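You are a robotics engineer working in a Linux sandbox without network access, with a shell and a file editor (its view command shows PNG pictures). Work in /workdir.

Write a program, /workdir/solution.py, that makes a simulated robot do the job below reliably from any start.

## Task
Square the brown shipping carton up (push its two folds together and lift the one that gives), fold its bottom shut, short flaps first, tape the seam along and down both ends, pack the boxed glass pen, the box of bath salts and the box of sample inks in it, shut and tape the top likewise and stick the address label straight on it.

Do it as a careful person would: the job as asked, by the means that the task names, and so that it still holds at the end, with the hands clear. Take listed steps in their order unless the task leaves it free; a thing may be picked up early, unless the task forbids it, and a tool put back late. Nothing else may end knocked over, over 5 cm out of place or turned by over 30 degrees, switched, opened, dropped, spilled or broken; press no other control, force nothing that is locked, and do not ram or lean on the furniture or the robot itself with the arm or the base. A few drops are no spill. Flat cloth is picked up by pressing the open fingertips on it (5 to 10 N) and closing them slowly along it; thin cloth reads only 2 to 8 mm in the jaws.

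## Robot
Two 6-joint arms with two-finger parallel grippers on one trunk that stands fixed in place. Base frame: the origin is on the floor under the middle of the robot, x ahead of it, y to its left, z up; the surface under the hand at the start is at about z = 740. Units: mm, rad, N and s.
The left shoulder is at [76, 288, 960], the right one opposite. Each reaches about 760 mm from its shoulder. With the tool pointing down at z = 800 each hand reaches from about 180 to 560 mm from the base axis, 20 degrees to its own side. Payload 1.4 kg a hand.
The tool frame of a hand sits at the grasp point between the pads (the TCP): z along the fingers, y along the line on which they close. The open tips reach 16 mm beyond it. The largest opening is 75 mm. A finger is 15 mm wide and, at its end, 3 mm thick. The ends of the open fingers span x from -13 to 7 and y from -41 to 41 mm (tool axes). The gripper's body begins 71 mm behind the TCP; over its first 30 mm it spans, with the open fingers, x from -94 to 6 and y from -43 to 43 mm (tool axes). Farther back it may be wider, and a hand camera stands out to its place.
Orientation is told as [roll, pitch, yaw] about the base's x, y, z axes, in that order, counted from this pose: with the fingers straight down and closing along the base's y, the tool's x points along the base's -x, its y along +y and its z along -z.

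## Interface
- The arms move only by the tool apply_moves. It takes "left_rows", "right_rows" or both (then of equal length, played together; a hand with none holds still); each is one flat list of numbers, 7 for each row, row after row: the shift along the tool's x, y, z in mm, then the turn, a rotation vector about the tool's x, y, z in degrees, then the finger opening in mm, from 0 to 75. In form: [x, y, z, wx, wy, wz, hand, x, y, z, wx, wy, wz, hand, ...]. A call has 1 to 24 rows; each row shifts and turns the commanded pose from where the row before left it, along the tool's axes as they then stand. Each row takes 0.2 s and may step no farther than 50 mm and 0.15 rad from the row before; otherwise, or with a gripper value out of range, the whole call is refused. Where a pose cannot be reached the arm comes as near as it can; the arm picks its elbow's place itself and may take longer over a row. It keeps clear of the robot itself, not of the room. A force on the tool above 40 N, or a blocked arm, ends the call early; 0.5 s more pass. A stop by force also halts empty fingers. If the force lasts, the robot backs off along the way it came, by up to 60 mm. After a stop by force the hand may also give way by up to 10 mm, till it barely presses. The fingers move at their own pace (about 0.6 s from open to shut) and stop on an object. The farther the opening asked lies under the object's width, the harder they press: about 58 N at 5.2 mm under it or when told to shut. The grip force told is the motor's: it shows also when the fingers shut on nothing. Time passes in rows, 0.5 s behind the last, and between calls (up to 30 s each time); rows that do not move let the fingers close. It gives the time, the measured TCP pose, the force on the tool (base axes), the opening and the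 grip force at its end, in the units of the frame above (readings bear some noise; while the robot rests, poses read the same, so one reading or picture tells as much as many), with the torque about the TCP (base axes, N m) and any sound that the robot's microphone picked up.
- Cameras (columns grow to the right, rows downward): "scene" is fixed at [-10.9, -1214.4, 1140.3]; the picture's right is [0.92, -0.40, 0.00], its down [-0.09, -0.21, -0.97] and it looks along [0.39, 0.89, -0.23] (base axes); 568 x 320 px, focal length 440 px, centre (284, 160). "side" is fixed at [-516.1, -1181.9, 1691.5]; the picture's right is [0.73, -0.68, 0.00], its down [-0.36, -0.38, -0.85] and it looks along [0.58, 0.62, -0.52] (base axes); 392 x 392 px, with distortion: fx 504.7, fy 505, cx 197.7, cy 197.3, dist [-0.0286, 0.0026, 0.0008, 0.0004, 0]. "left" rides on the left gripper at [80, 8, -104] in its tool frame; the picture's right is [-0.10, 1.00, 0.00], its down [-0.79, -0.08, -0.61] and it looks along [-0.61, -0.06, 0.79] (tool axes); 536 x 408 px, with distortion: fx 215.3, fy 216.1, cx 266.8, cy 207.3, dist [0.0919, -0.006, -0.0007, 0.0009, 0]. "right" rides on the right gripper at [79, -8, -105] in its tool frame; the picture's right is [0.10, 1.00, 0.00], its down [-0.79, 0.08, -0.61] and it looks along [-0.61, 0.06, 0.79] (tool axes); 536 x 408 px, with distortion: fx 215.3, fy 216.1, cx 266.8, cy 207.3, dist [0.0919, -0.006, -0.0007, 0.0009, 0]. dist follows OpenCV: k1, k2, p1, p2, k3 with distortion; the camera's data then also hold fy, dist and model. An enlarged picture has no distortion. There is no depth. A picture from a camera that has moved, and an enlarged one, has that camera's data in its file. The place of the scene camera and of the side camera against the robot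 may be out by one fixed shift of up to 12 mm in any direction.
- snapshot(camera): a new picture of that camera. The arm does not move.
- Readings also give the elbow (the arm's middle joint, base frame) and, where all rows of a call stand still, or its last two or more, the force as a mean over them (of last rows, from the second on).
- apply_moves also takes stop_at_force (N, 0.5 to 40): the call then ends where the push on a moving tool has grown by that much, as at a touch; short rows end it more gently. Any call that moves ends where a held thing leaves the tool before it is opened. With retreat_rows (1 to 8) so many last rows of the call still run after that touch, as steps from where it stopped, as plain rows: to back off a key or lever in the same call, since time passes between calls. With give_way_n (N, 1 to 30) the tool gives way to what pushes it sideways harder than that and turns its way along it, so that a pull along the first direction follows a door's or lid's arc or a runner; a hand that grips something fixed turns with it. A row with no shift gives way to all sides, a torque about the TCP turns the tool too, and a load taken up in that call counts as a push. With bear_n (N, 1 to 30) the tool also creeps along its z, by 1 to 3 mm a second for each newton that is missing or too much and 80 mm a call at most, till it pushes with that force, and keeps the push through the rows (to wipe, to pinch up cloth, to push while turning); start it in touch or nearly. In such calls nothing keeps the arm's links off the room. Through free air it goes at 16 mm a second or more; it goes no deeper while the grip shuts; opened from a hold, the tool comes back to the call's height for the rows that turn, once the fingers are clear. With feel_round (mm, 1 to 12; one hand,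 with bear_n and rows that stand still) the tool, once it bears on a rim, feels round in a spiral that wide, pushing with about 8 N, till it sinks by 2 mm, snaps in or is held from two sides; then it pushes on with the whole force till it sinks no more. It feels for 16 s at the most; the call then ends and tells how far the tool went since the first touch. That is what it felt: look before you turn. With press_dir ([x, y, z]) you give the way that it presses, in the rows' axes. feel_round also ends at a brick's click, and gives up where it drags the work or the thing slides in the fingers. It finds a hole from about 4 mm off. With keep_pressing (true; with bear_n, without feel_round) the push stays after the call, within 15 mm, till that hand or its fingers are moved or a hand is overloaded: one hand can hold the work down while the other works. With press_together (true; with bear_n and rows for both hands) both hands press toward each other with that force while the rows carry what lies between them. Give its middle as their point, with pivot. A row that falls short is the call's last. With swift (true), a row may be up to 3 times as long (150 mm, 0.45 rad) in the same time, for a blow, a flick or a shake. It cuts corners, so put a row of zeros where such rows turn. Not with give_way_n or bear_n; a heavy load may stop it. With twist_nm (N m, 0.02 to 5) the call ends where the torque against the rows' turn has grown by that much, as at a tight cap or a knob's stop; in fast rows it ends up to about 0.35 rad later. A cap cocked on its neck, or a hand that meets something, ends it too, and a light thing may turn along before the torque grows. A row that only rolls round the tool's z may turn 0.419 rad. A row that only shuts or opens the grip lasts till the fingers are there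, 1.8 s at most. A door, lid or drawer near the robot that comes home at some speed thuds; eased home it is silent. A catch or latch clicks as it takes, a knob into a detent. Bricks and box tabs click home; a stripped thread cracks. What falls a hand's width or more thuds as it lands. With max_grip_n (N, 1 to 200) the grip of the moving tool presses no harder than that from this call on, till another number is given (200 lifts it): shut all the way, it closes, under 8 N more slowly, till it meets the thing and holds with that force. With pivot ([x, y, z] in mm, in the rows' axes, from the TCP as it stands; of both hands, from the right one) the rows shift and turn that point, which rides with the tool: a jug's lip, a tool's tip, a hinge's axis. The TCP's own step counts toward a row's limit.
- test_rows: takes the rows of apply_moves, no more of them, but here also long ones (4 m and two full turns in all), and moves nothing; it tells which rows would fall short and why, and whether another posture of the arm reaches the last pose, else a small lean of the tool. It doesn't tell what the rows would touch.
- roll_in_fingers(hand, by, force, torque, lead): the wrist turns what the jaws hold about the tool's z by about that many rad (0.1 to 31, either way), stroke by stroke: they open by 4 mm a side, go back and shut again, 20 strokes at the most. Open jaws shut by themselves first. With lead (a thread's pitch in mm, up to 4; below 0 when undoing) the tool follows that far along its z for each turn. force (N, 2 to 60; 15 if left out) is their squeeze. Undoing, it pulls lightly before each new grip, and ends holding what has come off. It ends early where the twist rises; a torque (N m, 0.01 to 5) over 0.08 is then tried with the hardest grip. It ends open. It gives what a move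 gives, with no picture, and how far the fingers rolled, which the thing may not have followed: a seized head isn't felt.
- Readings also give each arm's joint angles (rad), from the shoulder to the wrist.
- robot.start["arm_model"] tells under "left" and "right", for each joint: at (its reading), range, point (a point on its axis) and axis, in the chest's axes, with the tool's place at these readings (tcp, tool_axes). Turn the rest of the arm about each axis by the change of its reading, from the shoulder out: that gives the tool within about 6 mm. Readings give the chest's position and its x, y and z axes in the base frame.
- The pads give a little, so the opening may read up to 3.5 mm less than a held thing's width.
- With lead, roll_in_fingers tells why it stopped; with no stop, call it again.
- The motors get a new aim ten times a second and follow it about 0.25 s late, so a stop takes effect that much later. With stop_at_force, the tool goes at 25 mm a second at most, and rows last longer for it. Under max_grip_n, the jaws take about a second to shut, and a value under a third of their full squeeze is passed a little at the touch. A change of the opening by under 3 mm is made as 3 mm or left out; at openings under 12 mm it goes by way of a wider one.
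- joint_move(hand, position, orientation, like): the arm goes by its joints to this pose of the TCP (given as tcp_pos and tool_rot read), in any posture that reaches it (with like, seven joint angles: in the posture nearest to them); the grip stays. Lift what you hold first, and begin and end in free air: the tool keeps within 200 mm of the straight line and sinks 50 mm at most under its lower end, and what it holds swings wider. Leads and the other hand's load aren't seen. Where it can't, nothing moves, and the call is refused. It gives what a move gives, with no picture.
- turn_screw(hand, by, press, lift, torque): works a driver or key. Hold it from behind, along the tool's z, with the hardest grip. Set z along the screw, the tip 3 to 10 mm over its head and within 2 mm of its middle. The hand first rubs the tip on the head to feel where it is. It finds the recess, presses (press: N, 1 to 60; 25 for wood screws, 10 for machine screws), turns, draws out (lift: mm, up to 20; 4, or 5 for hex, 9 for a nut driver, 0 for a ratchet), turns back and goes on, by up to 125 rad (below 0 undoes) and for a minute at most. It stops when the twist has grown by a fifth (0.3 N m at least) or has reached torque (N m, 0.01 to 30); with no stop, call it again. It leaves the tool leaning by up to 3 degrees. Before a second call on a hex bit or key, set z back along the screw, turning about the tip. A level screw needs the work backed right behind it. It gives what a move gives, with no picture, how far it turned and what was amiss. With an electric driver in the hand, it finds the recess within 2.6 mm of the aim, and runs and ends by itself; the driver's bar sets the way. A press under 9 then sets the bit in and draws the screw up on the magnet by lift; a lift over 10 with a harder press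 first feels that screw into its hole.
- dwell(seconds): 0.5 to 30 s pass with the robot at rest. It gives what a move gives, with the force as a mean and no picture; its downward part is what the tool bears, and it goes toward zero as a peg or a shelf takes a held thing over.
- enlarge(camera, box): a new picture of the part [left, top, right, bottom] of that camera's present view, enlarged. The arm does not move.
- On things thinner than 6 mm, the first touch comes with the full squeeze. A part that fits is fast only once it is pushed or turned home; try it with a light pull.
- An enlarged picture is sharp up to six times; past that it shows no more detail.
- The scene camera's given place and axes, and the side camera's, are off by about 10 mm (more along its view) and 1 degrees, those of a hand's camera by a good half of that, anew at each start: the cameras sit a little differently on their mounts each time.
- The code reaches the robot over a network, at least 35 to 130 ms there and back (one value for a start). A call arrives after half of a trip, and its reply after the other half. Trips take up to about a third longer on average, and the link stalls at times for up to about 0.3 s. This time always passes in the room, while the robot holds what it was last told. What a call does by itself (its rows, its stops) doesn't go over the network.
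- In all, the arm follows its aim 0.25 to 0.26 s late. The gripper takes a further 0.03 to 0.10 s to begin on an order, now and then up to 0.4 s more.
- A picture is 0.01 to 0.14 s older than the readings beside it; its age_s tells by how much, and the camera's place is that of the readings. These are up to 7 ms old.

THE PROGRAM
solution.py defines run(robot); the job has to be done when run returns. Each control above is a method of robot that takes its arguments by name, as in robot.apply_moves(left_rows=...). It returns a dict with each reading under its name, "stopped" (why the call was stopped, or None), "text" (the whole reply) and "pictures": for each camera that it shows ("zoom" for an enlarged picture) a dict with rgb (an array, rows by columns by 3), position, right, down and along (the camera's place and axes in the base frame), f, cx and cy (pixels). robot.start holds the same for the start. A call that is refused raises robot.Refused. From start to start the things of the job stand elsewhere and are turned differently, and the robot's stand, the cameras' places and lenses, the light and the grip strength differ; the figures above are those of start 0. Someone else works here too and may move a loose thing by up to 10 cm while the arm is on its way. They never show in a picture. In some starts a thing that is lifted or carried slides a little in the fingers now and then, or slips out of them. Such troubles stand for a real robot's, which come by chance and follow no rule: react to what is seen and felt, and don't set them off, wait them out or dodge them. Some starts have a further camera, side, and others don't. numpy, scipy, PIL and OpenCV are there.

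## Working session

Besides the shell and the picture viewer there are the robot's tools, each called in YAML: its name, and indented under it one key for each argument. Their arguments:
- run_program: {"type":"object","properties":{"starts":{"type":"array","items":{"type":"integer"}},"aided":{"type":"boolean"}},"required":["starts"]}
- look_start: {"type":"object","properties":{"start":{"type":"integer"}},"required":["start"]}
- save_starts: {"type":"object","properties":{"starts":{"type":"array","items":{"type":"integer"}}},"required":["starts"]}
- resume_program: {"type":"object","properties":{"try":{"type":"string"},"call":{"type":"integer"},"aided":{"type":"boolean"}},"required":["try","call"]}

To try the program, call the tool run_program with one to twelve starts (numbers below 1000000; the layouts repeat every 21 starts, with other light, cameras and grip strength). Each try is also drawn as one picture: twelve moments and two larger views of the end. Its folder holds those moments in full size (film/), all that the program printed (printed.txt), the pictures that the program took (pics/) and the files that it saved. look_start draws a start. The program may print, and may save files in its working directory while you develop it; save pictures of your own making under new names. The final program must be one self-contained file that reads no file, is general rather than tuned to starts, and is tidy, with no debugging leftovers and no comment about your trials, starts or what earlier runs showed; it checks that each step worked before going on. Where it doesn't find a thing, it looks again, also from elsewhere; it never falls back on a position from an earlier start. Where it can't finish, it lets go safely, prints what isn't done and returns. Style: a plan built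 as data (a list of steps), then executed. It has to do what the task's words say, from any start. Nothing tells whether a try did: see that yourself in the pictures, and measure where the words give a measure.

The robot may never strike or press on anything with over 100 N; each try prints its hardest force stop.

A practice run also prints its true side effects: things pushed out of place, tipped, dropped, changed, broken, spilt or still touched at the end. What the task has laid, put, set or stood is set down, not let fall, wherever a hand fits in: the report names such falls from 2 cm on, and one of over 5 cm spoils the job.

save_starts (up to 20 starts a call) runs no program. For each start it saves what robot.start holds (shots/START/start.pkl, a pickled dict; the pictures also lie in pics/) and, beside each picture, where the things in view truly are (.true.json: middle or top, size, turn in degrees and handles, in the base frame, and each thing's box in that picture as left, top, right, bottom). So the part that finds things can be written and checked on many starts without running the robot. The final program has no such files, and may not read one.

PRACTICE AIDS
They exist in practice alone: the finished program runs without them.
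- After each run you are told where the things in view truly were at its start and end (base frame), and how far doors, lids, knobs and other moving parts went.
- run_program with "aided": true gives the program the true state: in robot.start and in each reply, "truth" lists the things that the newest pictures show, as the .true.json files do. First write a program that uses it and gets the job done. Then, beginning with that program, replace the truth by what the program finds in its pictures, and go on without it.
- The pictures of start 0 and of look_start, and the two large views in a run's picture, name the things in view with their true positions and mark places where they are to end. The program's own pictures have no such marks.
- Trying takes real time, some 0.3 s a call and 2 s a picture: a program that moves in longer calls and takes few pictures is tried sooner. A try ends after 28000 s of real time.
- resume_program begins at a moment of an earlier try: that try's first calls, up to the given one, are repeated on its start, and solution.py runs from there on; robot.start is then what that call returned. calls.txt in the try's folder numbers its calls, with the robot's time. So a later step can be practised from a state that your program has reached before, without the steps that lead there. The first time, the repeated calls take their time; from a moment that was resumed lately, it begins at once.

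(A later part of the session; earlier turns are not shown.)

```bash
cd /workdir && cat src/handling.py
```

```text
# ----------------------------------------------------------------------------------------------------------------------
# Handling the carton with the fingertips
# ----------------------------------------------------------------------------------------------------------------------


def downward_turns(count, rolls):
    """Orientations of a tool, spread evenly from straight down to a little above level."""
    k = np.arange(count) + 0.5
    heights, bearings = -1 + 1.15 * k / count, k * np.pi * (3 - np.sqrt(5))
    ways = np.column_stack([np.sqrt(1 - heights ** 2) * np.cos(bearings), np.sqrt(1 - heights ** 2) * np.sin(bearings), heights])
    return np.array([axes(way, Z) @ rot(Z, roll) for way in ways for roll in np.arange(rolls) * 360 / rolls])


COARSE_TURNS, FINE_TURNS = downward_turns(90, 16), downward_turns(220, 16)
RISE = 20                                                         # how far over their middles the upright carton's walls are clamped
STEEPEST = 13                                                     # fingertips that point down farther slide on an upright wall
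LEVEL_TURNS = np.array([axes(rot(Z, swing) @ rot(X, -pitch) @ Y, Z) @ rot(Z, roll)
                        for pitch in (8, STEEPEST) for swing in range(-44, 17, 4) for roll in range(0, 360, 20)])
TABLE_TOP = Box(pose(), [0, -2000, 0], [2000, 2000, TABLE])


def touching(point, normal, turns):
    """For each orientation, the tool's pose with which the fingertips touch a surface at this point."""
    depth = (-(normal @ turns) @ TIP_CORNERS.T).max(axis=-1)
    return poses_of(point + depth[..., None] * normal - turns @ TIP, turns)


def fingertip_layers(points, normals, lean, weight=1.0, turns=FINE_TURNS, steady=True, sliding=0.0):
    """The poses with which closed fingertips may touch each of these points, leaning by so much at most, and their costs.

    A steady hand keeps its orientation. Sliding is the cost of a pose in which the fingertips slide on upright card."""
    leans = np.degrees(np.arccos(-normals @ turns[:, :, 2].T))
    allowed = leans < lean
    useful = allowed.all(axis=0) if steady else allowed.any(axis=0)
    slides = (normals[:, 2:] < 0.65) & (-turns[:, 2, 2] > np.sin(np.radians(STEEPEST)))
    return dict(layers=[touching(point, normal, turns[useful]) for point, normal in zip(points, normals)],
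                costs=np.where(allowed, weight * (leans / 60) ** 2 + sliding * slides, np.inf)[:, useful], links=steady or None)


def paired_turns(rolls, leans):
    """Orientations with which both open fingertips touch a face that looks along y, and which may follow which."""
    turns = np.array([rot(Y, roll) @ axes(-Y, X) @ rot(Y, lean) for roll in rolls for lean in leans])
    roll, lean = np.divmod(np.arange(len(turns)), len(leans))
    return turns, (roll[:, None] == roll) & (np.abs(lean[:, None] - lean) <= 2), np.tile(leans, len(rolls))


Carry = namedtuple("Carry", "ways grips pushes end")
Bend = namedtuple("Bend", "ways bed phases")
Press = namedtuple("Press", "ways stages tracks pushes braces", defaults=[{}])
Fold = namedtuple("Fold", "press wall_of angles")
Creasing = namedtuple("Creasing", "last place radii moments")
Touch = namedtuple("Touch", "tip tilt force opening", defaults=[0 * Z, 0])
Hold = namedtuple("Hold", "corner left right")
Phase = namedtuple("Phase", "holds settle wait", defaults=[False, 0])

DRAGS = [(lean, [x, y, 9], [190, -y, 12.5]) for lean in (30, 40) for x, y in ((-40, 0), (-80, 0), (-80, -40), (-80, 40))]
SET = 0.6                                                         # the share of a bend that a crease keeps
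CREASINGS = {SHORT_WALLS: Creasing(148, 0, ([0, 90, 148], [62, 56, 38]), ([17, 60, 90, 150], [350, 370, 260, 170])),
             LONG_WALLS: Creasing(90, -20, ([0, 90], [60, 54]), ([14, 25, 55, 70, 90], [350, 430, 430, 340, 260]))}


def row_at(rows, place):
    """What lies at a place between rows."""
    k = min(int(place), len(rows) - 2)
    return (k + 1 - place) * np.array(rows[k]) + (place - k) * np.array(rows[k + 1])


def inward_and_up(normal):
    """The direction into a surface, and the part of the upward one that lies in it."""
    normal = unit(normal)
    return np.array([-normal, Z - normal[2] * normal])


def stroke(creasing, start):
    """Rows of a flap's angle, the fingertips' distance from its crease and their force, for folding it on from an angle."""
    angles = np.linspace(start, creasing.last, 2 + int((creasing.last - start) / 18))
    radii, moments = np.interp(angles, *creasing.radii), np.interp(angles, *creasing.moments)
    return np.column_stack([angles, radii, moments * np.minimum((angles - start) / (15 + 0.4 * start), 1) / radii])


def at_folds(corner, share=1.0, left_off=(0, 0, 0), right_off=(0, 0, 0)):
    """The left fingertips on the table at the left fold, and the right ones pushing the right fold toward them."""
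    sine, cosine, beyond = np.sin(np.radians(corner)), np.cos(np.radians(corner)), max(corner - 90, 0)
    fold = np.array([LENGTH / 2 + WIDTH * cosine + BOARD * sine + 5 - beyond / 15, 0, WIDTH * sine - 3.2 + beyond / 10])
    force = share * np.interp(corner, [5, 8, 12, 20, 30, 45, 60, 90], [24, 22, 19, 14, 10, 7, 5, 4])
    push, down = force * unit(fold + LENGTH / 2 * X), (2 + 0.15 * force) * (not np.any(left_off))
    return Hold(corner, Touch(np.add([-117, 0, 1], left_off), np.interp(corner, [60, 100], [45, 57]), push * [1, 1, 0] - down * Z),
                Touch(fold + right_off, np.interp(corner, [0, 30, 80, 110], [0, -10, -10, 8]), -push))


def astride(corner, along=0.0, down=0.0, right_off=(0, 0, 0), left_off=(0, 0, 0), opening=32):
    """The right fingers astride the raised fold, one on the upper wall and one on the right wall; the left ones at the left fold."""
    tilt, slope = np.interp(corner, [104, 136], [-30, -10]), np.radians(max(corner, 60))
    half = rot(Y, -tilt) @ X * opening / 2
    fold = LENGTH / 2 * X + rot(Y, -corner) @ X * WIDTH + BOARD * np.array([1 / np.tan(slope / 2), 0, 2])
    on_wall = fold + 2 * half[2] * np.array([1 / np.tan(slope), 0, 1])
    return Hold(corner, at_folds(max(corner, 100), 0.7, left_off).left,
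                Touch(on_wall - half + right_off, tilt, np.array([-along, 0, -down]), opening))


ASIDE = (-115, 0, 170)


def raising(corner):
    """The phases that push the two folds together until the walls lean past upright, and let them spring back."""
    def beyond(*angles):
        return [at_folds(max(angle, corner)) for angle in angles]
    return [Phase([at_folds(corner, 0, (-18, 0, 40), (15, 0, 48)), at_folds(corner, 0, (-7, 0, 0.5), (10, 0, 0))], settle=True),
            Phase([at_folds(corner, 0)] + beyond(2, 5, 8, 13)),
            Phase(beyond(19, 24, 30, 42, 54)),
            Phase(beyond(66, 78, 90, 100, 108, 116), wait=12),
            Phase([at_folds(104, 0), at_folds(90, 0), at_folds(76, 0), at_folds(62, 0, (-12, 0, 3), (12, 0, 0)),
                   at_folds(62, 0, (-24, 0, 45), (17, 0, 50))])]


def overbending(corner, wait=15):
    """The phases that take the walls from their resting angle to their stop, from where they spring back square."""
    return [Phase([astride(corner, right_off=(12, 0, 34)), astride(corner, right_off=(11, 0, 6))], settle=True),
            Phase([astride(corner, 0, 1, (9, 0, 0)), astride(corner, 1, 1.5), astride((corner + 90) / 2, 3, 2.5), astride(90, 3.5, 3),
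                   astride(102, 3.5, 4), astride(114, 1, 7.5)]),
            Phase([astride(114, 0.5, 7.5, left_off=off) for off in ((-26, 0, 10), (-62, 0, 60), ASIDE)]),
            Phase([astride(angle, 0, 7, left_off=ASIDE) for angle in (121, 128, 136)], wait=wait),
            Phase([astride(angle, 0, down, (4, 0, 0), ASIDE) for angle, down in ((125, 4), (114, 3), (102, 2), (90, 1))]
                  + [astride(90, 0, 0, off, ASIDE) for off in ((10, 0, 6), (14, 0, 36))])]


class Handling:
    """What the two hands do with the carton."""

    def __init__(self, rig):
        self.rig, self.carton, self.guesses, self.bent = rig, None, [], []

    def place_carton(self, carton):
        self.carton = carton
        self.rig.obstacles["carton"] = carton.boxes()

    def expect(self, carton, *alternatives, bent=()):
        """Notes what the carton should be like after the next action, what else it may be like, and which flaps are bent."""
        self.guesses, self.bent = [carton, self.carton, *alternatives], bent

    def has_room(self, stages, margin=3.0):
        """Whether the carton keeps clear of all other things in these stages."""
        def apart(boxes, others):
            points = np.vstack([other.skeleton() for other in others])
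            return all(box.distance(points).min() > max(margin - self.rig.squeeze, 1) for box in boxes)

        ours = [box for stage in stages for box in ([stage.hull()] if stage.corner < 100 else stage.boxes())]
        return apart(ours, self.rig.besides("carton")) and apart(self.rig.besides("carton"), ours)

    def go_to(self, ways, grips=None):
        """Takes the hands through free air to where their ways begin."""
        self.rig.fingers(grips or dict.fromkeys(ways, 0))
        self.rig.gather({arm: way.qs[0] for arm, way in ways.items()})
        self.rig.settle(*ways, within=1.2)
        self.note("arrived")

    def plan_touches(self, tracks, stages, leans, away=((20, 0), (20, 0)), **limits):
        """Ways for the closed fingertips along rows of points and normals, leaning by so much at most.

        They begin and end away from the surface: off it and above it by the first of these pairs, and by the others in turn."""
        rows = [0, *range(len(stages)), *[-1] * (len(away) - 1)]
        offs, heights = np.array([away[0], *[(0, 0)] * len(stages), *away[1:]]).T
        wishes, touched = {}, [[TABLE_TOP, *stages[row].boxes()] for row in rows]
        for arm, track in tracks.items():
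            points, normals = np.array(track)[rows].swapaxes(0, 1)
            points = points + offs[:, None] * normals + np.outer(heights, Z)
            lean = np.broadcast_to(leans[arm], len(stages))[rows, None]
            wishes[arm] = dict(**fingertip_layers(points, normals, lean, **limits), grip=0, ignore=("carton", "table"), room=4, touched=touched)
        return self.rig.plan_both(wishes)

    def plan_slide(self, carton, goal):
        """How two fingertips drag the flat carton to another site, or None."""
        stages = [carton] + [carton.copy(frame) for frame in line([carton.frame, goal.frame], 40, 8)]
        for lean, *spots in DRAGS if self.has_room(stages[2:] + stages[-1:]) else ():
            tracks = {arm: np.array([apply(bed_of(stage), spot) for stage in stages]) for arm, spot in zip(self.rig.arms, spots)}
            ways = self.plan_touches({arm: [(point, Z) for point in track] for arm, track in tracks.items()}, stages, dict.fromkeys(tracks, lean))
            if ways:
                return Carry(ways, None, {arm: unit(track[-1] - track[0] + 1e-6) for arm, track in tracks.items()}, stages[-1])
        return None

    def slide(self, plan):
        rig, ways = self.rig, plan.ways
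        self.expect(plan.end)
        self.go_to(ways)
        rig.straight({arm: way.poses[[1, 1]] for arm, way in ways.items()}, {arm: [0 * Z, -5 * Z] for arm in ways}, rows=3)
        rig.straight({arm: way.poses[2:-1] for arm, way in ways.items()}, {arm: 1.7 * plan.pushes[arm] - 5 * Z for arm in ways}, step=10)
        self.place_carton(plan.end)
        rig.straight({arm: way.poses[-2:] for arm, way in ways.items()}, rows=3)

    def plan_bending(self, carton, phases):
        """How both hands' closed fingertips go through the holds of these phases on the lying carton, or None."""
        def hand(touch, pitch):
            turned = bed[:3, :3] @ rot(X, pitch) @ axes(rot(Y, -touch.tilt) @ -Z, -Y)
            return pose(apply(bed, touch.tip) - turned @ TIP, turned)
        bed, holds, pitches = bed_of(carton), [hold for phase in phases for hold in phase.holds], np.arange(-24, 49, 12)
        stages = [lying_carton(bed, hold.corner) for hold in holds]
        ways = self.has_room(stages[::2]) and self.rig.plan_both({
            arm: dict(layers=[[hand(getattr(hold, arm.name), pitch) for pitch in pitches] for hold in holds], costs=(pitches / 40) ** 2,
                      links=np.abs(pitches[:, None] - pitches) <= 12, grip=getattr(holds[0], arm.name).opening, ignore=("carton", "table"), room=2,
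                      touched=[[TABLE_TOP, *stage.boxes()] for stage in stages])
            for arm in self.rig.arms})
        return Bend(ways, bed, phases) if ways else None

    def bend(self, plan):
        """Takes the fingertips through the phases, and checks that the carton keeps up with them."""
        rig, (ways, bed, phases), done = self.rig, plan, 0
        self.expect(*(lying_carton(bed, corner) for corner in (phases[-1].holds[-1].corner + 3, 78, 48, 32, 16)))
        self.go_to(ways, {arm: getattr(phases[0].holds[0], arm.name).opening for arm in ways})
        for phase in phases:
            part, done = slice(done, done + len(phase.holds)), done + len(phase.holds)
            thrusts = {arm: [bed[:3, :3] @ getattr(hold, arm.name).force for hold in phase.holds] for arm in ways}
            rig.straight({arm: way.poses[part] for arm, way in ways.items()}, thrusts, rows=4)
            self.place_carton(lying_carton(bed, phase.holds[-1].corner))
            self.note("bent", phase.holds[-1].corner)
            if phase.settle:
                rig.settle(rig.right, within=0.6)
            if max(gap(arm.tool, arm.target)[0] for arm in ways) > 28:
                raise Trouble("the fingertips have slipped off the carton")
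            if phase.wait:
                rig.call("dwell", seconds=phase.wait)

    def plan_tumble(self, carton, goal):
        """How the hands lift the carton between its short walls, turn it about its long axis and set it down, or None.

        The left hand's open fingertips turn it; it pivots on the closed fingertips of the right."""
        rig = self.rig
        frames = [carton.copy(frame).rested().frame for frame in line([carton.frame, goal.frame], 70, 15)]
        frames = [carton.frame] * 2 + [shifted(frame, 20 * Z) for frame in [carton.frame] + frames] + frames[-1:] * 2
        stages = [carton.copy(frame) for frame in frames]
        if not self.has_room([carton.copy(frame) for frame in line(frames[3:], 25, 7.6)], 12):
            return None
        spot = np.array([0, BOARD / 2, RISE * (TOP in (carton.up, goal.up))])
        faces = {arm: np.array([stage.wall(carton.short_wall(arm.side)) for stage in stages]) @ pose(spot) for arm in rig.arms}
        for face in faces.values():
            face[[0, -1]] = face[[0, -1]] @ pose(22 * Y)
        turns, links, leans = paired_turns(np.arange(0, 360, 15), np.arange(-21, 29, 7))
        drives = faces[rig.left][:, None] @ touching(0 * Y, Y, turns)
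        on_wall = spot[2] + 41 * np.abs(turns[:, 2, 1]) < HEIGHT / 2 - 10
        costs = np.where(on_wall & (-drives[..., 2, 2] <= np.sin(np.radians(STEEPEST))), (leans / 25) ** 2, np.inf)
        pivots = fingertip_layers(faces[rig.right][:, :3, 3], faces[rig.right][:, :3, 1], 36, 3, LEVEL_TURNS)
        scene = dict(ignore=("carton",), touched=[stage.boxes() for stage in stages])
        ways = rig.plan_both({rig.left: dict(layers=drives, costs=costs, links=links, grip=75, **scene), rig.right: dict(**pivots, grip=0, **scene)})
        pushes = {arm: -face[:, :3, 1] for arm, face in faces.items()}
        return Carry(ways, {rig.left: 75, rig.right: 0}, pushes, stages[-1]) if ways else None

    def tumble(self, plan, force=9.0):
        rig, (ways, grips, pushes, end) = self.rig, plan
        self.expect(end, self.carton.at(end.site))
        self.go_to(ways, grips)
        rig.straight({arm: shifted(way.poses[1], 2 * pushes[arm][1]) for arm, way in ways.items()}, rows=5)
        rig.straight({arm: way.poses[1] for arm, way in ways.items()}, {arm: force * pushes[arm][1] for arm in ways}, rows=4)
        self.note("clamped")
        rig.straight({arm: way.poses[2:-1] for arm, way in ways.items()}, {arm: force * pushes[arm][2:-1] for arm in ways}, step=12, degrees=3)
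        self.note("carried")
        self.place_carton(end)
        rig.straight({arm: way.poses[-2:] for arm, way in ways.items()}, rows=4)

    def bear(self, plan, places, extras, share=1.0):
        """Takes the fingertips to places on their ways, counted in stages, with a share of their pushes and of some extra ones."""
        goals, forces = {}, {}
        for arm, place in places.items():
            k, poses = min(int(place), len(plan.stages) - 2), plan.ways[arm].poses
            goals[arm] = blend(poses[k + 1], poses[k + 2], place - k)
            forces[arm] = share * (row_at(plan.pushes[arm], place) + extras[arm] @ inward_and_up(row_at(plan.tracks[arm], place)[1]))
        self.rig.straight(goals, forces, rows=2)

    def work_along(self, plan, parts, within, hold=0):
        """Takes the fingertips through the stages in so many steps each, pushing into the card and up along it as hard as it takes to
        keep within so many mm of their ways. Gives the place that they have got to and their extra pushes."""
        self.go_to(plan.ways)
        extras, last = dict.fromkeys(plan.ways, np.zeros(2)), len(plan.stages) - 1
        for place in [*np.linspace(0, last, int(last * parts) + 1), *[last] * hold]:
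            bracing = [arm for arm, since in plan.braces.items() if place > since]
            extras.update(dict.fromkeys(bracing, np.zeros(2)))
            ways = {arm: inward_and_up(row_at(plan.tracks[arm], place)[1]) for arm in extras if arm not in bracing}
            for _ in range(4):
                self.bear(plan, dict.fromkeys(extras, place), extras)
                lags = np.array([ways[arm] @ arm.lag() for arm in ways])
                lags[:, 1] -= np.clip(lags[:, 1], -3, 3)
                for arm, lag in zip(ways, lags):
                    extras[arm] = np.clip(extras[arm] + 0.6 * lag * [arm.stiffness(ways[arm][0]), arm.stiffness(Z)], [-5, -3], [9, 5])
                self.note("borne", place, *(arm.thrust for arm in self.rig.arms))
                if np.abs(lags).max() < within * (0.5 if place == last else 1):
                    break
            if np.abs(lags).max() > 20 or lags[:, 0].max() > 12:
                return place - 0.01, extras
            if place == last and hold:
                self.rig.call("dwell", seconds=2)
        return last, extras

    def pull_up(self, arms):
        """Takes hands that have lost their way on the carton straight up from where they are."""
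        self.rig.straight({arm: arm.tool for arm in arms}, rows=2)
        for arm, _ in product(arms, range(3)):
            with suppress(Trouble):
                self.rig.straight({arm: shifted(arm.target, 25 * Z - 6 * unit((arm.target[:3, 3] - arm.chain.points[0]) * [1, 1, 0]))})

    def plan_push(self, carton, goal):
        """How two fingertips push the standing carton toward another site, or None.

        They slide on its walls. So they either shove it crosswise by a long wall, or move it lengthwise and turn it by its short walls;
        where these are out of reach, they guide or turn it between its long walls."""
        def between_long_walls(lever):
            leftward = np.sign(seam_of(carton)[1, 1]) * Y
            return {arm: (arm.side * ((WIDTH / 2 + BOARD) * leftward + lever * np.cross(Z, leftward)), arm.side * leftward) for arm in arms}

        turning, arms = goal.site[2] - carton.site[2], self.rig.arms
        midway = seam_of(carton.at((carton.site + goal.site) / 2))
        lengthwise, crosswise, _ = (goal.site - carton.site) * [1, 1, 0] @ midway[:3, :3]
        normal, lever = -np.sign(crosswise) * Y, np.clip(140 * turning / (abs(lengthwise) + 1), -45, 45)
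        shove = (abs(crosswise) / 6, crosswise * midway[:3, 1] + np.clip(turning, -abs(crosswise) / 2, abs(crosswise) / 2) * Z,
                 {arm: ((WIDTH / 2 + BOARD) * normal - 70 * arm.side * X, normal) for arm in arms})
        twirl = (max(abs(lengthwise) / 6, abs(turning) / 3), lengthwise * midway[:3, 0] + turning * Z,
                 {arm: (-arm.side * ((LENGTH / 2 + BOARD) * X + lever * Y), -arm.side * X) for arm in arms})
        guide = (abs(crosswise) / 7, crosswise * midway[:3, 1], between_long_walls(0))
        swing = (min(abs(turning) / 15, 1), np.clip(turning, -30, 30) * Z, between_long_walls(60 * np.sign(turning)))
        for need, move, touches in sorted([shove, twirl, guide, swing], key=lambda choice: -choice[0]):
            stages = [carton] + [carton.copy(frame) for frame in line([carton.frame, carton.at(carton.site + move).frame], 30, 12)]
            tracks = {arm: [(apply(seam, point - 42 * Z), seam[:3, :3] @ normal) for seam in map(seam_of, stages)] for arm, (point, normal) in touches.items()}
            ways = need >= 1 and self.has_room(stages[1:]) and self.plan_touches(
                tracks, stages, dict.fromkeys(arms, 70), [(20, 0), (16, 0), (30, 130)], weight=2, turns=COARSE_TURNS, steady=False)
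            if ways:
                return Press(ways, stages, tracks, dict.fromkeys(arms, np.zeros((len(stages), 3))))
        return None

    def push(self, plan):
        self.expect(plan.stages[-1])
        place, _ = self.work_along(plan, 2, 4)
        self.note("pushed")
        self.rig.obstacles["carton"] = self.carton.boxes() + plan.stages[-1].boxes()
        if place < len(plan.stages) - 1:
            self.pull_up(plan.ways)
        else:
            self.rig.straight({arm: way.poses[-2:] for arm, way in plan.ways.items()})

    def plan_folding(self, carton, walls):
        """How the closed fingertips fold the upper flaps of the short or the long walls, or None.

        The short flaps are folded together; a tube that stands askew would collapse between sliding fingertips. Of the long ones, the
        first is folded while the other hand holds the carton low on the second flap, and the second while the first is held down."""
        askew = carton.up == BOTTOM and walls == SHORT_WALLS and abs(carton.corner - 90) > 3
        carton, end, arms, creasing = carton.copy(corner=90), carton.up, self.rig.arms, CREASINGS[walls]
        wall_of = {arm: carton.short_wall(arm.side) if walls == SHORT_WALLS else carton.long_wall(arm.side) for arm in arms}
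        starts = {arm: min(carton.flaps[wall, end], 80) for arm, wall in wall_of.items()}
        strokes = {arm: stroke(creasing, min(starts.values()) if walls == SHORT_WALLS else starts[arm]) for arm in arms}
        angles, tracks, pushes, braces, leans = {}, {}, {}, {}, dict.fromkeys(arms, 80)
        if walls == LONG_WALLS:
            second, leader = sorted(arms, key=lambda arm: starts[arm] - 8 * arm.side)
            holding = [[starts[second] + 1.4 * push, 34, push] for push in strokes[leader][:, 2] * np.cos(np.radians(strokes[leader][:, 0]))]
            holding[-1], count = [starts[second] - 12, 40, 0], len(strokes[second]) + 1
            braces[leader], leans[leader] = len(holding) - 1, [80] * len(holding) + [36] * count
            strokes = {leader: np.vstack([strokes[leader], [[90, 54, 14]] * count]),
                       second: np.vstack([holding, [starts[second] - 8, 60, 0], strokes[second]])}
        for arm in arms:
            faces = np.array([carton.flap(wall_of[arm], end, angle) for angle in strokes[arm][:, 0]])
            tracks[arm] = [(apply(face, [creasing.place * arm.side, BOARD / 2, radius]), face[:3, 1]) for face, radius in zip(faces, strokes[arm][:, 1])]
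            angles[arm], pushes[arm] = strokes[arm][:, 0], -faces[:, :3, 1] * strokes[arm][:, 2:]
        for arm, since in braces.items():
            pushes[arm][since:] -= pushes[self.rig.other(arm)][since:] * [1, 1, 0]
        stages = [carton.folded([wall_of[arms[0]]], end, ours).folded([wall_of[arms[1]]], end, theirs) for ours, theirs in zip(*angles.values())]
        ways = self.plan_touches(tracks, stages, leans, [(14, 0), (0, 0)], weight=4, turns=COARSE_TURNS, steady=False, sliding=15 * askew)
        return ways and Fold(Press(ways, stages, tracks, pushes, braces), wall_of, angles)

    def fold(self, plan, hold=3):
        """Folds flaps step by step, holds them for their creases to set, and lets them spring back. Tells whether they went all the way."""
        (press, wall_of, angles), carton = plan, self.carton
        flaps = [(wall, carton.up) for wall in wall_of.values()]
        self.expect(carton, bent=flaps)
        place, extras = self.work_along(press, 2.3, 6, hold)
        self.note("folded", place)
        places, backs = np.linspace(0, place, 200), {}
        for arm, wall in wall_of.items():
            passed = np.interp(places, range(len(press.stages)), angles[arm])
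            resting = max(SET * passed[-1], carton.flaps[wall, carton.up])
            backs[arm] = [max(places[passed <= angle], default=0) for angle in np.linspace(passed[-1], resting - 6, 5)[1:]]
            carton = carton.folded([wall], carton.up, resting)
        self.expect(carton, bent=flaps)
        if place < len(press.stages) - 1:
            self.pull_up(press.ways)
            return False
        for k, share in enumerate((0.6, 0.3, 0.1, 0)):
            self.bear(press, {arm: back[k] for arm, back in backs.items()}, extras, share)
        self.place_carton(carton)
        self.rig.straight({arm: shifted(arm.target, 22 * unit(0.7 * Z + row_at(press.tracks[arm], back[-1])[1])) for arm, back in backs.items()})
        with suppress(Trouble):
            self.rig.straight({arm: shifted(arm.target, 20 * Z) for arm in backs})
        return True
```

```bash
cd /workdir && cat src/packing.py src/carrying.py src/carton.py
```

```text
# ----------------------------------------------------------------------------------------------------------------------
# Packing
# ----------------------------------------------------------------------------------------------------------------------

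Seat = namedtuple("Seat", "across above turned leans off_centre depth")
SEATS = {"pen": Seat(48, 0, 0, [20, 23], -4, 7), "bath salts": Seat(-15, 0, 0, [2, 4, 6], -4, 9), "inks": Seat(-15, 40, 90, [0, 4], 13, 6)}
Descent = namedtuple("Descent", "way end")


def floor_of(carton):
    """The frame on the upright carton's floor, with x along it to the robot's right."""
    return seam_of(carton) @ pose(-Z * (HEIGHT - BOARD))


def packing_grasps(thing):
    return [box_grasp(thing, flipped, 0, 0, *SEATS[thing.name][-2:]) for flipped in (False, True)]


class Packing:
    """The right hand lowers the goods into the carton."""

    def __init__(self, rig, carrying):
        self.rig, self.carrying = rig, carrying

    def plan(self, carton, thing, grasp, give=8):
        """How the hand takes a thing down between the open flaps to its seat, or None. The flaps may give by so many mm.

        A leaning box is set on its near edge, and settles when it is let go."""
        arm, seat, floor, best = self.rig.right, SEATS[thing.name], floor_of(carton), None
        walls = [box for name, box in carton.panels().items() if name[-1] != BOTTOM]
        places, leans = np.mgrid[-45:46:7.5, -10:36:5].reshape(2, -1)
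        heights = np.linspace(235, seat.above + 110, 5)
        for flip, lean in product((0, 180), seat.leans):
            end = pose([0, seat.across, seat.above + thing.size[2] / 2], rot(Z, seat.turned + flip))
            leaning = turn([0, seat.across - thing.span(end, Y) / 2, seat.above], X, lean) @ end @ grasp
            layers = [poses_of(np.column_stack([np.full(len(places), leaning[0, 3]), places, np.full(len(places), height)]),
                               spun(X, np.radians(leans - lean)) @ leaning[:3, :3]) for height in heights]
            layers += [np.tile(shifted(leaning, above * (Z - Y * np.tan(np.radians(lean)))), (len(places), 1, 1)) for above in (44, 0)]
            with arm.supposing(**load_of(thing, grasp), link_balls=arm.link_balls + [0, 0, 0, 11]):
                way = self.rig.plan(arm, floor @ np.array(layers), lean / 12, touched=[walls] * len(layers), grip=thing.width + 6, room=-give,
                                    ignore=("carton", "table", "arm", *SEATS))
            if way and (best is None or way.cost < best.way.cost):
                best = Descent(way, floor @ end)
        return best

    def lower(self, carton, thing):
        rig, arm, no_way = self.rig, self.rig.right, f"the hand finds no way into the carton with the {thing.name}"
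        rig.travel(arm, first([self.plan(carton, thing, thing.grasp, 14)], no_way).way.qs[0])
        self.carrying.regard(arm)
        way, end = first([self.plan(carton, thing, thing.grasp, 14)], no_way)
        rig.travel(arm, way.qs[0])
        rig.settle(arm)
        rig.straight({arm: [*way.poses[1:-1], blend(way.poses[-2], way.poses[-1], 0.8)]}, step=12, degrees=3)
        self.note("lowered")
        if not rig.settle(arm):
            rig.straight({arm: way.poses[-2::-1]}, step=15, degrees=4)
            raise Trouble(f"something is in the way of the {thing.name}")
        rig.straight({arm: way.poses[-1]}, {arm: -(thing.weight + 0.5) * Z}, rows=3, at=arm.middle)
        self.carrying.let_go(arm, 10)
        thing.frame = end
        rig.straight({arm: way.poses[-2::-1]}, step=15, degrees=4)
# ----------------------------------------------------------------------------------------------------------------------
# Taking things and setting them down
# ----------------------------------------------------------------------------------------------------------------------

HOVER = 60 * Z


def load_of(thing, grasp):
    return dict(held=moved(inv(grasp), thing.balls()), middle=inv(grasp)[:3, 3], weight=thing.weight, thickness=thing.width)


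class Carrying:
    """Takes things and sets them down."""

    def __init__(self, rig, sight):
        self.rig, self.sight, self.loads, self.lost = rig, sight, {}, []

    def rate(self, arm, thing, frames, grasps, spare=16):
        """For each frame of the thing and each grasp, how awkward it is to take it there or to set it down."""
        tools = np.reshape(frames, (-1, 1, 4, 4)) @ np.reshape(grasps, (-1, 4, 4))
        costs, other = np.zeros(tools.shape[:2]), self.rig.other(arm)
        scene = dict(ignore=(thing.name, "table", "arm"), grip=min(thing.width + spare, 75), touched=[TABLE_TOP, other.hand_box(PARKED[other.name], 12)])
        for above in (0 * Z, HOVER):
            qs, slack = arm.chain.inverse(pose(above) @ tools)
            free = np.full(len(qs), -1.0)
            if (slack > 0).any():
                free[slack > 0] = self.rig.clearance(arm, qs[slack > 0], **scene)
            costs += np.where(free > 2, 60 * np.maximum(0.3 - slack, 0) ** 2 + 0.01 * np.maximum(25 - free, 0) ** 2, np.inf).reshape(costs.shape)
        return costs

    def room_at(self, thing, frames):
        """For frames of a thing, how far it would be from all others; below 0 where it would not lie safely on the table."""
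        balls, frames = thing.balls(), np.array(frames)
        centres = balls[:, :3] @ frames[:, :3, :3].transpose(0, 2, 1) + frames[:, None, :3, 3]
        room = np.min([(box.distance(centres) - balls[:, 3]).min(axis=1) for box in self.rig.besides(thing.name) + TRUNK], axis=0)
        return np.where(self.sight.on_table(frames[:, :3, 3], 40) & (self.sight.on_table(centres, 5).mean(axis=1) > 0.75), room, -50)

    def plan_move(self, arm, thing, grasps, grasp_costs, spots, spot_costs):
        """The best grasp with which to take the thing to one of these spots, and that spot; or None."""
        here = self.rate(arm, thing, thing.frame, grasps)[0] + grasp_costs
        usable = np.argsort(here)[:min(np.isfinite(here).sum(), 16)]
        room, spots = self.room_at(thing, spots), np.array(spots)
        spot_costs = np.where(room > 10, spot_costs + 0.005 * np.maximum(45 - room, 0) ** 2, np.inf)
        free = np.argsort(spot_costs)[:min(np.isfinite(spot_costs).sum(), 600)]
        if not len(usable) or not len(free):
            return None
        costs = self.rate(arm, thing, spots[free], np.array(grasps)[usable]) + here[usable] + spot_costs[free, None]
        spot, grasp = np.unravel_index(costs.argmin(), costs.shape)
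        return (grasps[usable[grasp]], spots[free[spot]]) if np.isfinite(costs.min()) else None

    def hover(self, arm, thing, grasp):
        """Takes the open hand over the thing, and follows it till two looks agree on where it lies."""
        rig = self.rig
        for _ in range(5):
            spare = first((spare if np.isfinite(self.rate(arm, thing, thing.frame, grasp, spare)) else None for spare in (34, 24, 16)),
                          f"the {thing.name} no longer lies as the grasp needs it")
            rig.fingers({arm: min(thing.width + spare, 75)})
            rig.travel(arm, pose(HOVER) @ thing.frame @ grasp)
            rig.settle(arm)
            if self.sight.relook(arm, thing):
                return
        raise Trouble(f"the {thing.name} does not stay where it is seen")

    def take(self, arm, thing, grasp):
        rig = self.rig
        rig.park(rig.other(arm))
        self.hover(arm, thing, grasp)
        at, opening = thing.frame @ grasp, arm.grip
        thing.home = thing.frame if thing.home is None else thing.home
        rig.straight({arm: [shifted(at, 0.7 * HOVER), shifted(at, 12 * Z)]}, step=15)
        if rig.settle(arm):
            rig.straight({arm: at}, rows=2)
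            rig.settle(arm, within=1.5)
            rig.fingers({arm: 0}, max_grip_n=thing.squeeze)
        if arm.grip or not -5 < arm.width + 1 - thing.width < 5 + 25 * abs(at[2, 1]):
            rig.fingers({arm: opening}, max_grip_n=200)
            rig.straight({arm: shifted(at, HOVER)})
            self.sight.relook(arm, thing)
            raise Trouble(f"the hand has missed the {thing.name}")
        self.hold(arm, thing, inv(thing.frame) @ arm.tool)
        thing.seen_grasp = None
        thing.seen_grasp = self.sight.grasp_of(arm, thing)
        rig.straight({arm: shifted(at, HOVER)}, step=12)

    def hold(self, arm, thing, grasp):
        self.loads[arm], thing.grasp = thing, grasp
        self.rig.obstacles.pop(thing.name, None)
        vars(arm).update(load_of(thing, grasp))

    def regard(self, arm):
        """Looks whether the load has slid in the fingers, and tells so."""
        thing = self.loads[arm]
        seen = None if thing.seen_grasp is None else self.sight.grasp_of(arm, thing)
        if seen is None or np.less(gap(seen, thing.seen_grasp), (2.5, 1.5)).all():
            return False
        self.hold(arm, thing, thing.grasp @ inv(thing.seen_grasp) @ seen)
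        thing.seen_grasp = seen
        return True

    def let_go(self, arm, spare):
        arm.unload()
        arm.relax()
        self.rig.fingers({arm: min(self.loads.pop(arm).width + spare, 75)}, max_grip_n=200)

    def set_down(self, arm, frame):
        rig, thing = self.rig, self.loads[arm]
        rig.travel(arm, pose(HOVER) @ frame @ thing.grasp)
        self.regard(arm)
        at = frame @ thing.grasp
        rig.straight({arm: [shifted(at, 0.8 * HOVER), shifted(at, 8 * Z)]}, step=15)
        rig.settle(arm)
        rig.straight({arm: at}, {arm: -(thing.weight + 1) * Z}, rows=4, at=arm.middle)
        self.let_go(arm, 20)
        self.sight.place(thing, frame)
        rig.straight({arm: shifted(at, HOVER)}, step=15)
        self.sight.relook(arm, thing)

    def move(self, arm, thing, *choices):
        """Takes a thing to one of many spots, and tells whether it can. The choices are the arguments of plan_move."""
        plan = self.plan_move(arm, thing, *choices)
        if plan:
            self.take(arm, thing, plan[0])
            self.set_down(arm, plan[1])
        return bool(plan)

    def plan_drag(self, arm, thing, grasps, grasp_costs):
        """The way of the fingertips that drag a box by its top to where the hand can take it, or None."""
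        shifts = np.mgrid[-150:61:30, -120:121:30, 0:1].reshape(3, -1).T
        frames = np.array([shifted(thing.frame, shift) for shift in shifts])
        costs = (self.rate(arm, thing, frames, grasps, 34) + grasp_costs).min(axis=1) + np.linalg.norm(shifts, axis=1) / 20
        for k in np.argsort(costs)[:np.isfinite(costs).sum()]:
            stages = [thing.frame, *line([thing.frame, frames[k]])]
            room, tops = self.room_at(thing, stages), [apply(stage, thing.size / 2 * Z) for stage in stages]
            points = np.array([tops[0] + 25 * Z, *tops, tops[-1] + 25 * Z])
            way = room.min() >= min(room[0], 3) and self.rig.plan(arm, **fingertip_layers(points, np.tile(Z, (len(points), 1)), 40),
                                                                  grip=0, ignore=(thing.name, "arm"), room=3)
            if way:
                return way
        return None

    def drag(self, arm, thing, grasps, grasp_costs):
        rig = self.rig
        rig.park(rig.other(arm))
        self.sight.inspect(arm, thing)
        way = first([self.plan_drag(arm, thing, grasps, grasp_costs)], f"the hand cannot get at the {thing.name}")
        shift = way.poses[-1, :3, 3] - way.poses[0, :3, 3]
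        rig.fingers({arm: 0})
        rig.travel(arm, way.qs[0])
        rig.settle(arm)
        rig.straight({arm: way.poses[[1, 1]]}, {arm: [0 * Z, -4 * Z]}, rows=3)
        rig.straight({arm: way.poses[2:-1]}, {arm: 2 * unit(shift + 1e-6) - 4 * Z}, step=8)
        self.sight.place(thing, shifted(thing.frame, shift))
        rig.straight({arm: way.poses[-2:]}, rows=3)
        self.sight.inspect(arm, thing)

    def recover(self):
        """Backs the hands off. Sets down what they hold where they took it, and finds what has slipped out of them."""
        rig = self.rig
        rig.call("dwell", seconds=1)
        for arm, thing in list(self.loads.items()):
            if arm.has_lost_load():
                self.let_go(arm, 75)
                self.lost.append(thing)
                thing.frame = thing.lying(*arm.tool[:2, 3], 0)
        for arm in rig.arms:
            rig.withdraw(arm)
        for arm, thing in list(self.loads.items()):
            self.set_down(arm, thing.frame)
        while self.lost:
            self.sight.search(self.lost[0])
            self.lost.pop(0)
# ----------------------------------------------------------------------------------------------------------------------
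# The carton
# ----------------------------------------------------------------------------------------------------------------------

LENGTH, WIDTH, HEIGHT, FLAP, BOARD = 230.0, 150.0, 111.0, 76.0, 3.5
WALLS = ("front", "right", "back", "left")
SHORT_WALLS, LONG_WALLS = ("left", "right"), ("front", "back")
TOP, SIDE, BOTTOM = 1, 0, -1


class Carton:
    """The carton's frame lies in its middle, x toward its right wall and z toward its top.

    The corner angle is 0 when it is flat and 90 when it is square; a flap's angle is 0 in line with its wall
    and 90 when it is shut."""

    def __init__(self, frame, corner=90.0, flaps=None):
        self.frame, self.corner = frame, corner
        self.flaps = dict(flaps or {(wall, end): 0.0 for wall in WALLS for end in (TOP, BOTTOM)})

    def copy(self, frame=None, corner=None):
        return Carton(self.frame if frame is None else frame, self.corner if corner is None else corner, self.flaps)

    @property
    def up(self):
        """What is uppermost: its top, a side or its bottom."""
        return int(round(self.frame[2, 2]))

    @property
    def site(self):
        """Where its middle is, and how far its length is turned from the robot's right."""
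        return np.array([*self.frame[:2, 3], wrap(heading(self.frame[:, 0]) + 90)])

    def at(self, site, up=None):
        """The same carton at another site, or with another part uppermost."""
        up = self.up if up is None else up
        return self.copy(flat(*site) @ pose(r=axes(up * Z if up else X, -Y))).rested()

    def folded(self, walls, end, angle):
        """The same carton with the flaps of these walls at an angle."""
        return Carton(self.frame, self.corner, {**self.flaps, **{(wall, end): angle for wall in walls}})

    def wall(self, name):
        """The frame in the middle of a wall's board, with y pointing out of the carton and z toward its top."""
        across = rot(Z, -self.corner)[:, 0]
        middle, turned = {"front": (-across * WIDTH / 2, 0), "right": (X * LENGTH / 2, -self.corner),
                          "back": (across * WIDTH / 2, 180), "left": (-X * LENGTH / 2, 180 - self.corner)}[name]
        return self.frame @ pose(middle, rot(Z, turned)) @ pose(Y * BOARD / 2)

    def flap(self, name, end, angle=None):
        """The frame in the middle of a flap's crease, with y on its outer side and z toward its free edge."""
        angle = self.flaps[name, end] if angle is None else angle
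        height = HEIGHT / 2 - (BOARD if name in SHORT_WALLS else 0)
        return self.wall(name) @ pose(Z * end * height, np.diag([end, 1.0, end]) @ rot(X, angle))

    def short_wall(self, side):
        """The short wall on the robot's left (1) or right (-1)."""
        return max(SHORT_WALLS, key=lambda name: side * self.wall(name)[1, 3])

    def long_wall(self, side):
        """The long wall that is farther from the robot (1) or nearer (-1)."""
        return max(LONG_WALLS, key=lambda name: side * self.wall(name)[0, 3])

    def panels(self):
        """A box for each wall and flap."""
        boxes = {}
        for name in WALLS:
            half = np.array([WIDTH, BOARD, HEIGHT - 2 * BOARD] if name in SHORT_WALLS else [LENGTH, BOARD, HEIGHT]) / 2
            boxes[name] = Box(self.wall(name), -half, half)
            for end in (TOP, BOTTOM):
                boxes[name, end] = Box(self.flap(name, end), [3 - half[0], -BOARD / 2, 0], [half[0] - 3, BOARD / 2, FLAP])
        return boxes

    def boxes(self):
        return list(self.panels().values())

    def corners(self):
        return np.vstack([box.corners() for box in self.boxes()])

    def hull(self):
        """The smallest box around it."""
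        corners = apply(inv(self.frame), self.corners())
        return Box(self.frame, corners.min(axis=0), corners.max(axis=0))

    def rested(self):
        """The same carton, lowered or raised on to the table."""
        return self.copy(shifted(self.frame, Z * (TABLE - self.corners()[:, 2].min())))


def lying_carton(bed, corner):
    """The carton on its front wall, whose middle is at a frame on the table, with its x along the frame's."""
    across = WIDTH / 2 * rot(Y, -corner)[:, 0]
    return Carton(bed @ pose(across + BOARD * Z, axes(Y, X)), corner)


def bed_of(carton):
    """The frame on the table under the middle of the lying carton's front wall."""
    return flat(*apply(carton.frame, rot(Z, -carton.corner)[:, 0] * -WIDTH / 2)[:2], carton.site[2] - 90)


def seam_of(carton):
    """The frame in the middle of the standing carton's upper face, with x along the seam to the robot's right."""
    return flat(*carton.site[:2], carton.site[2] - 90, carton.frame[2, 3] + (HEIGHT + BOARD) / 2)
```

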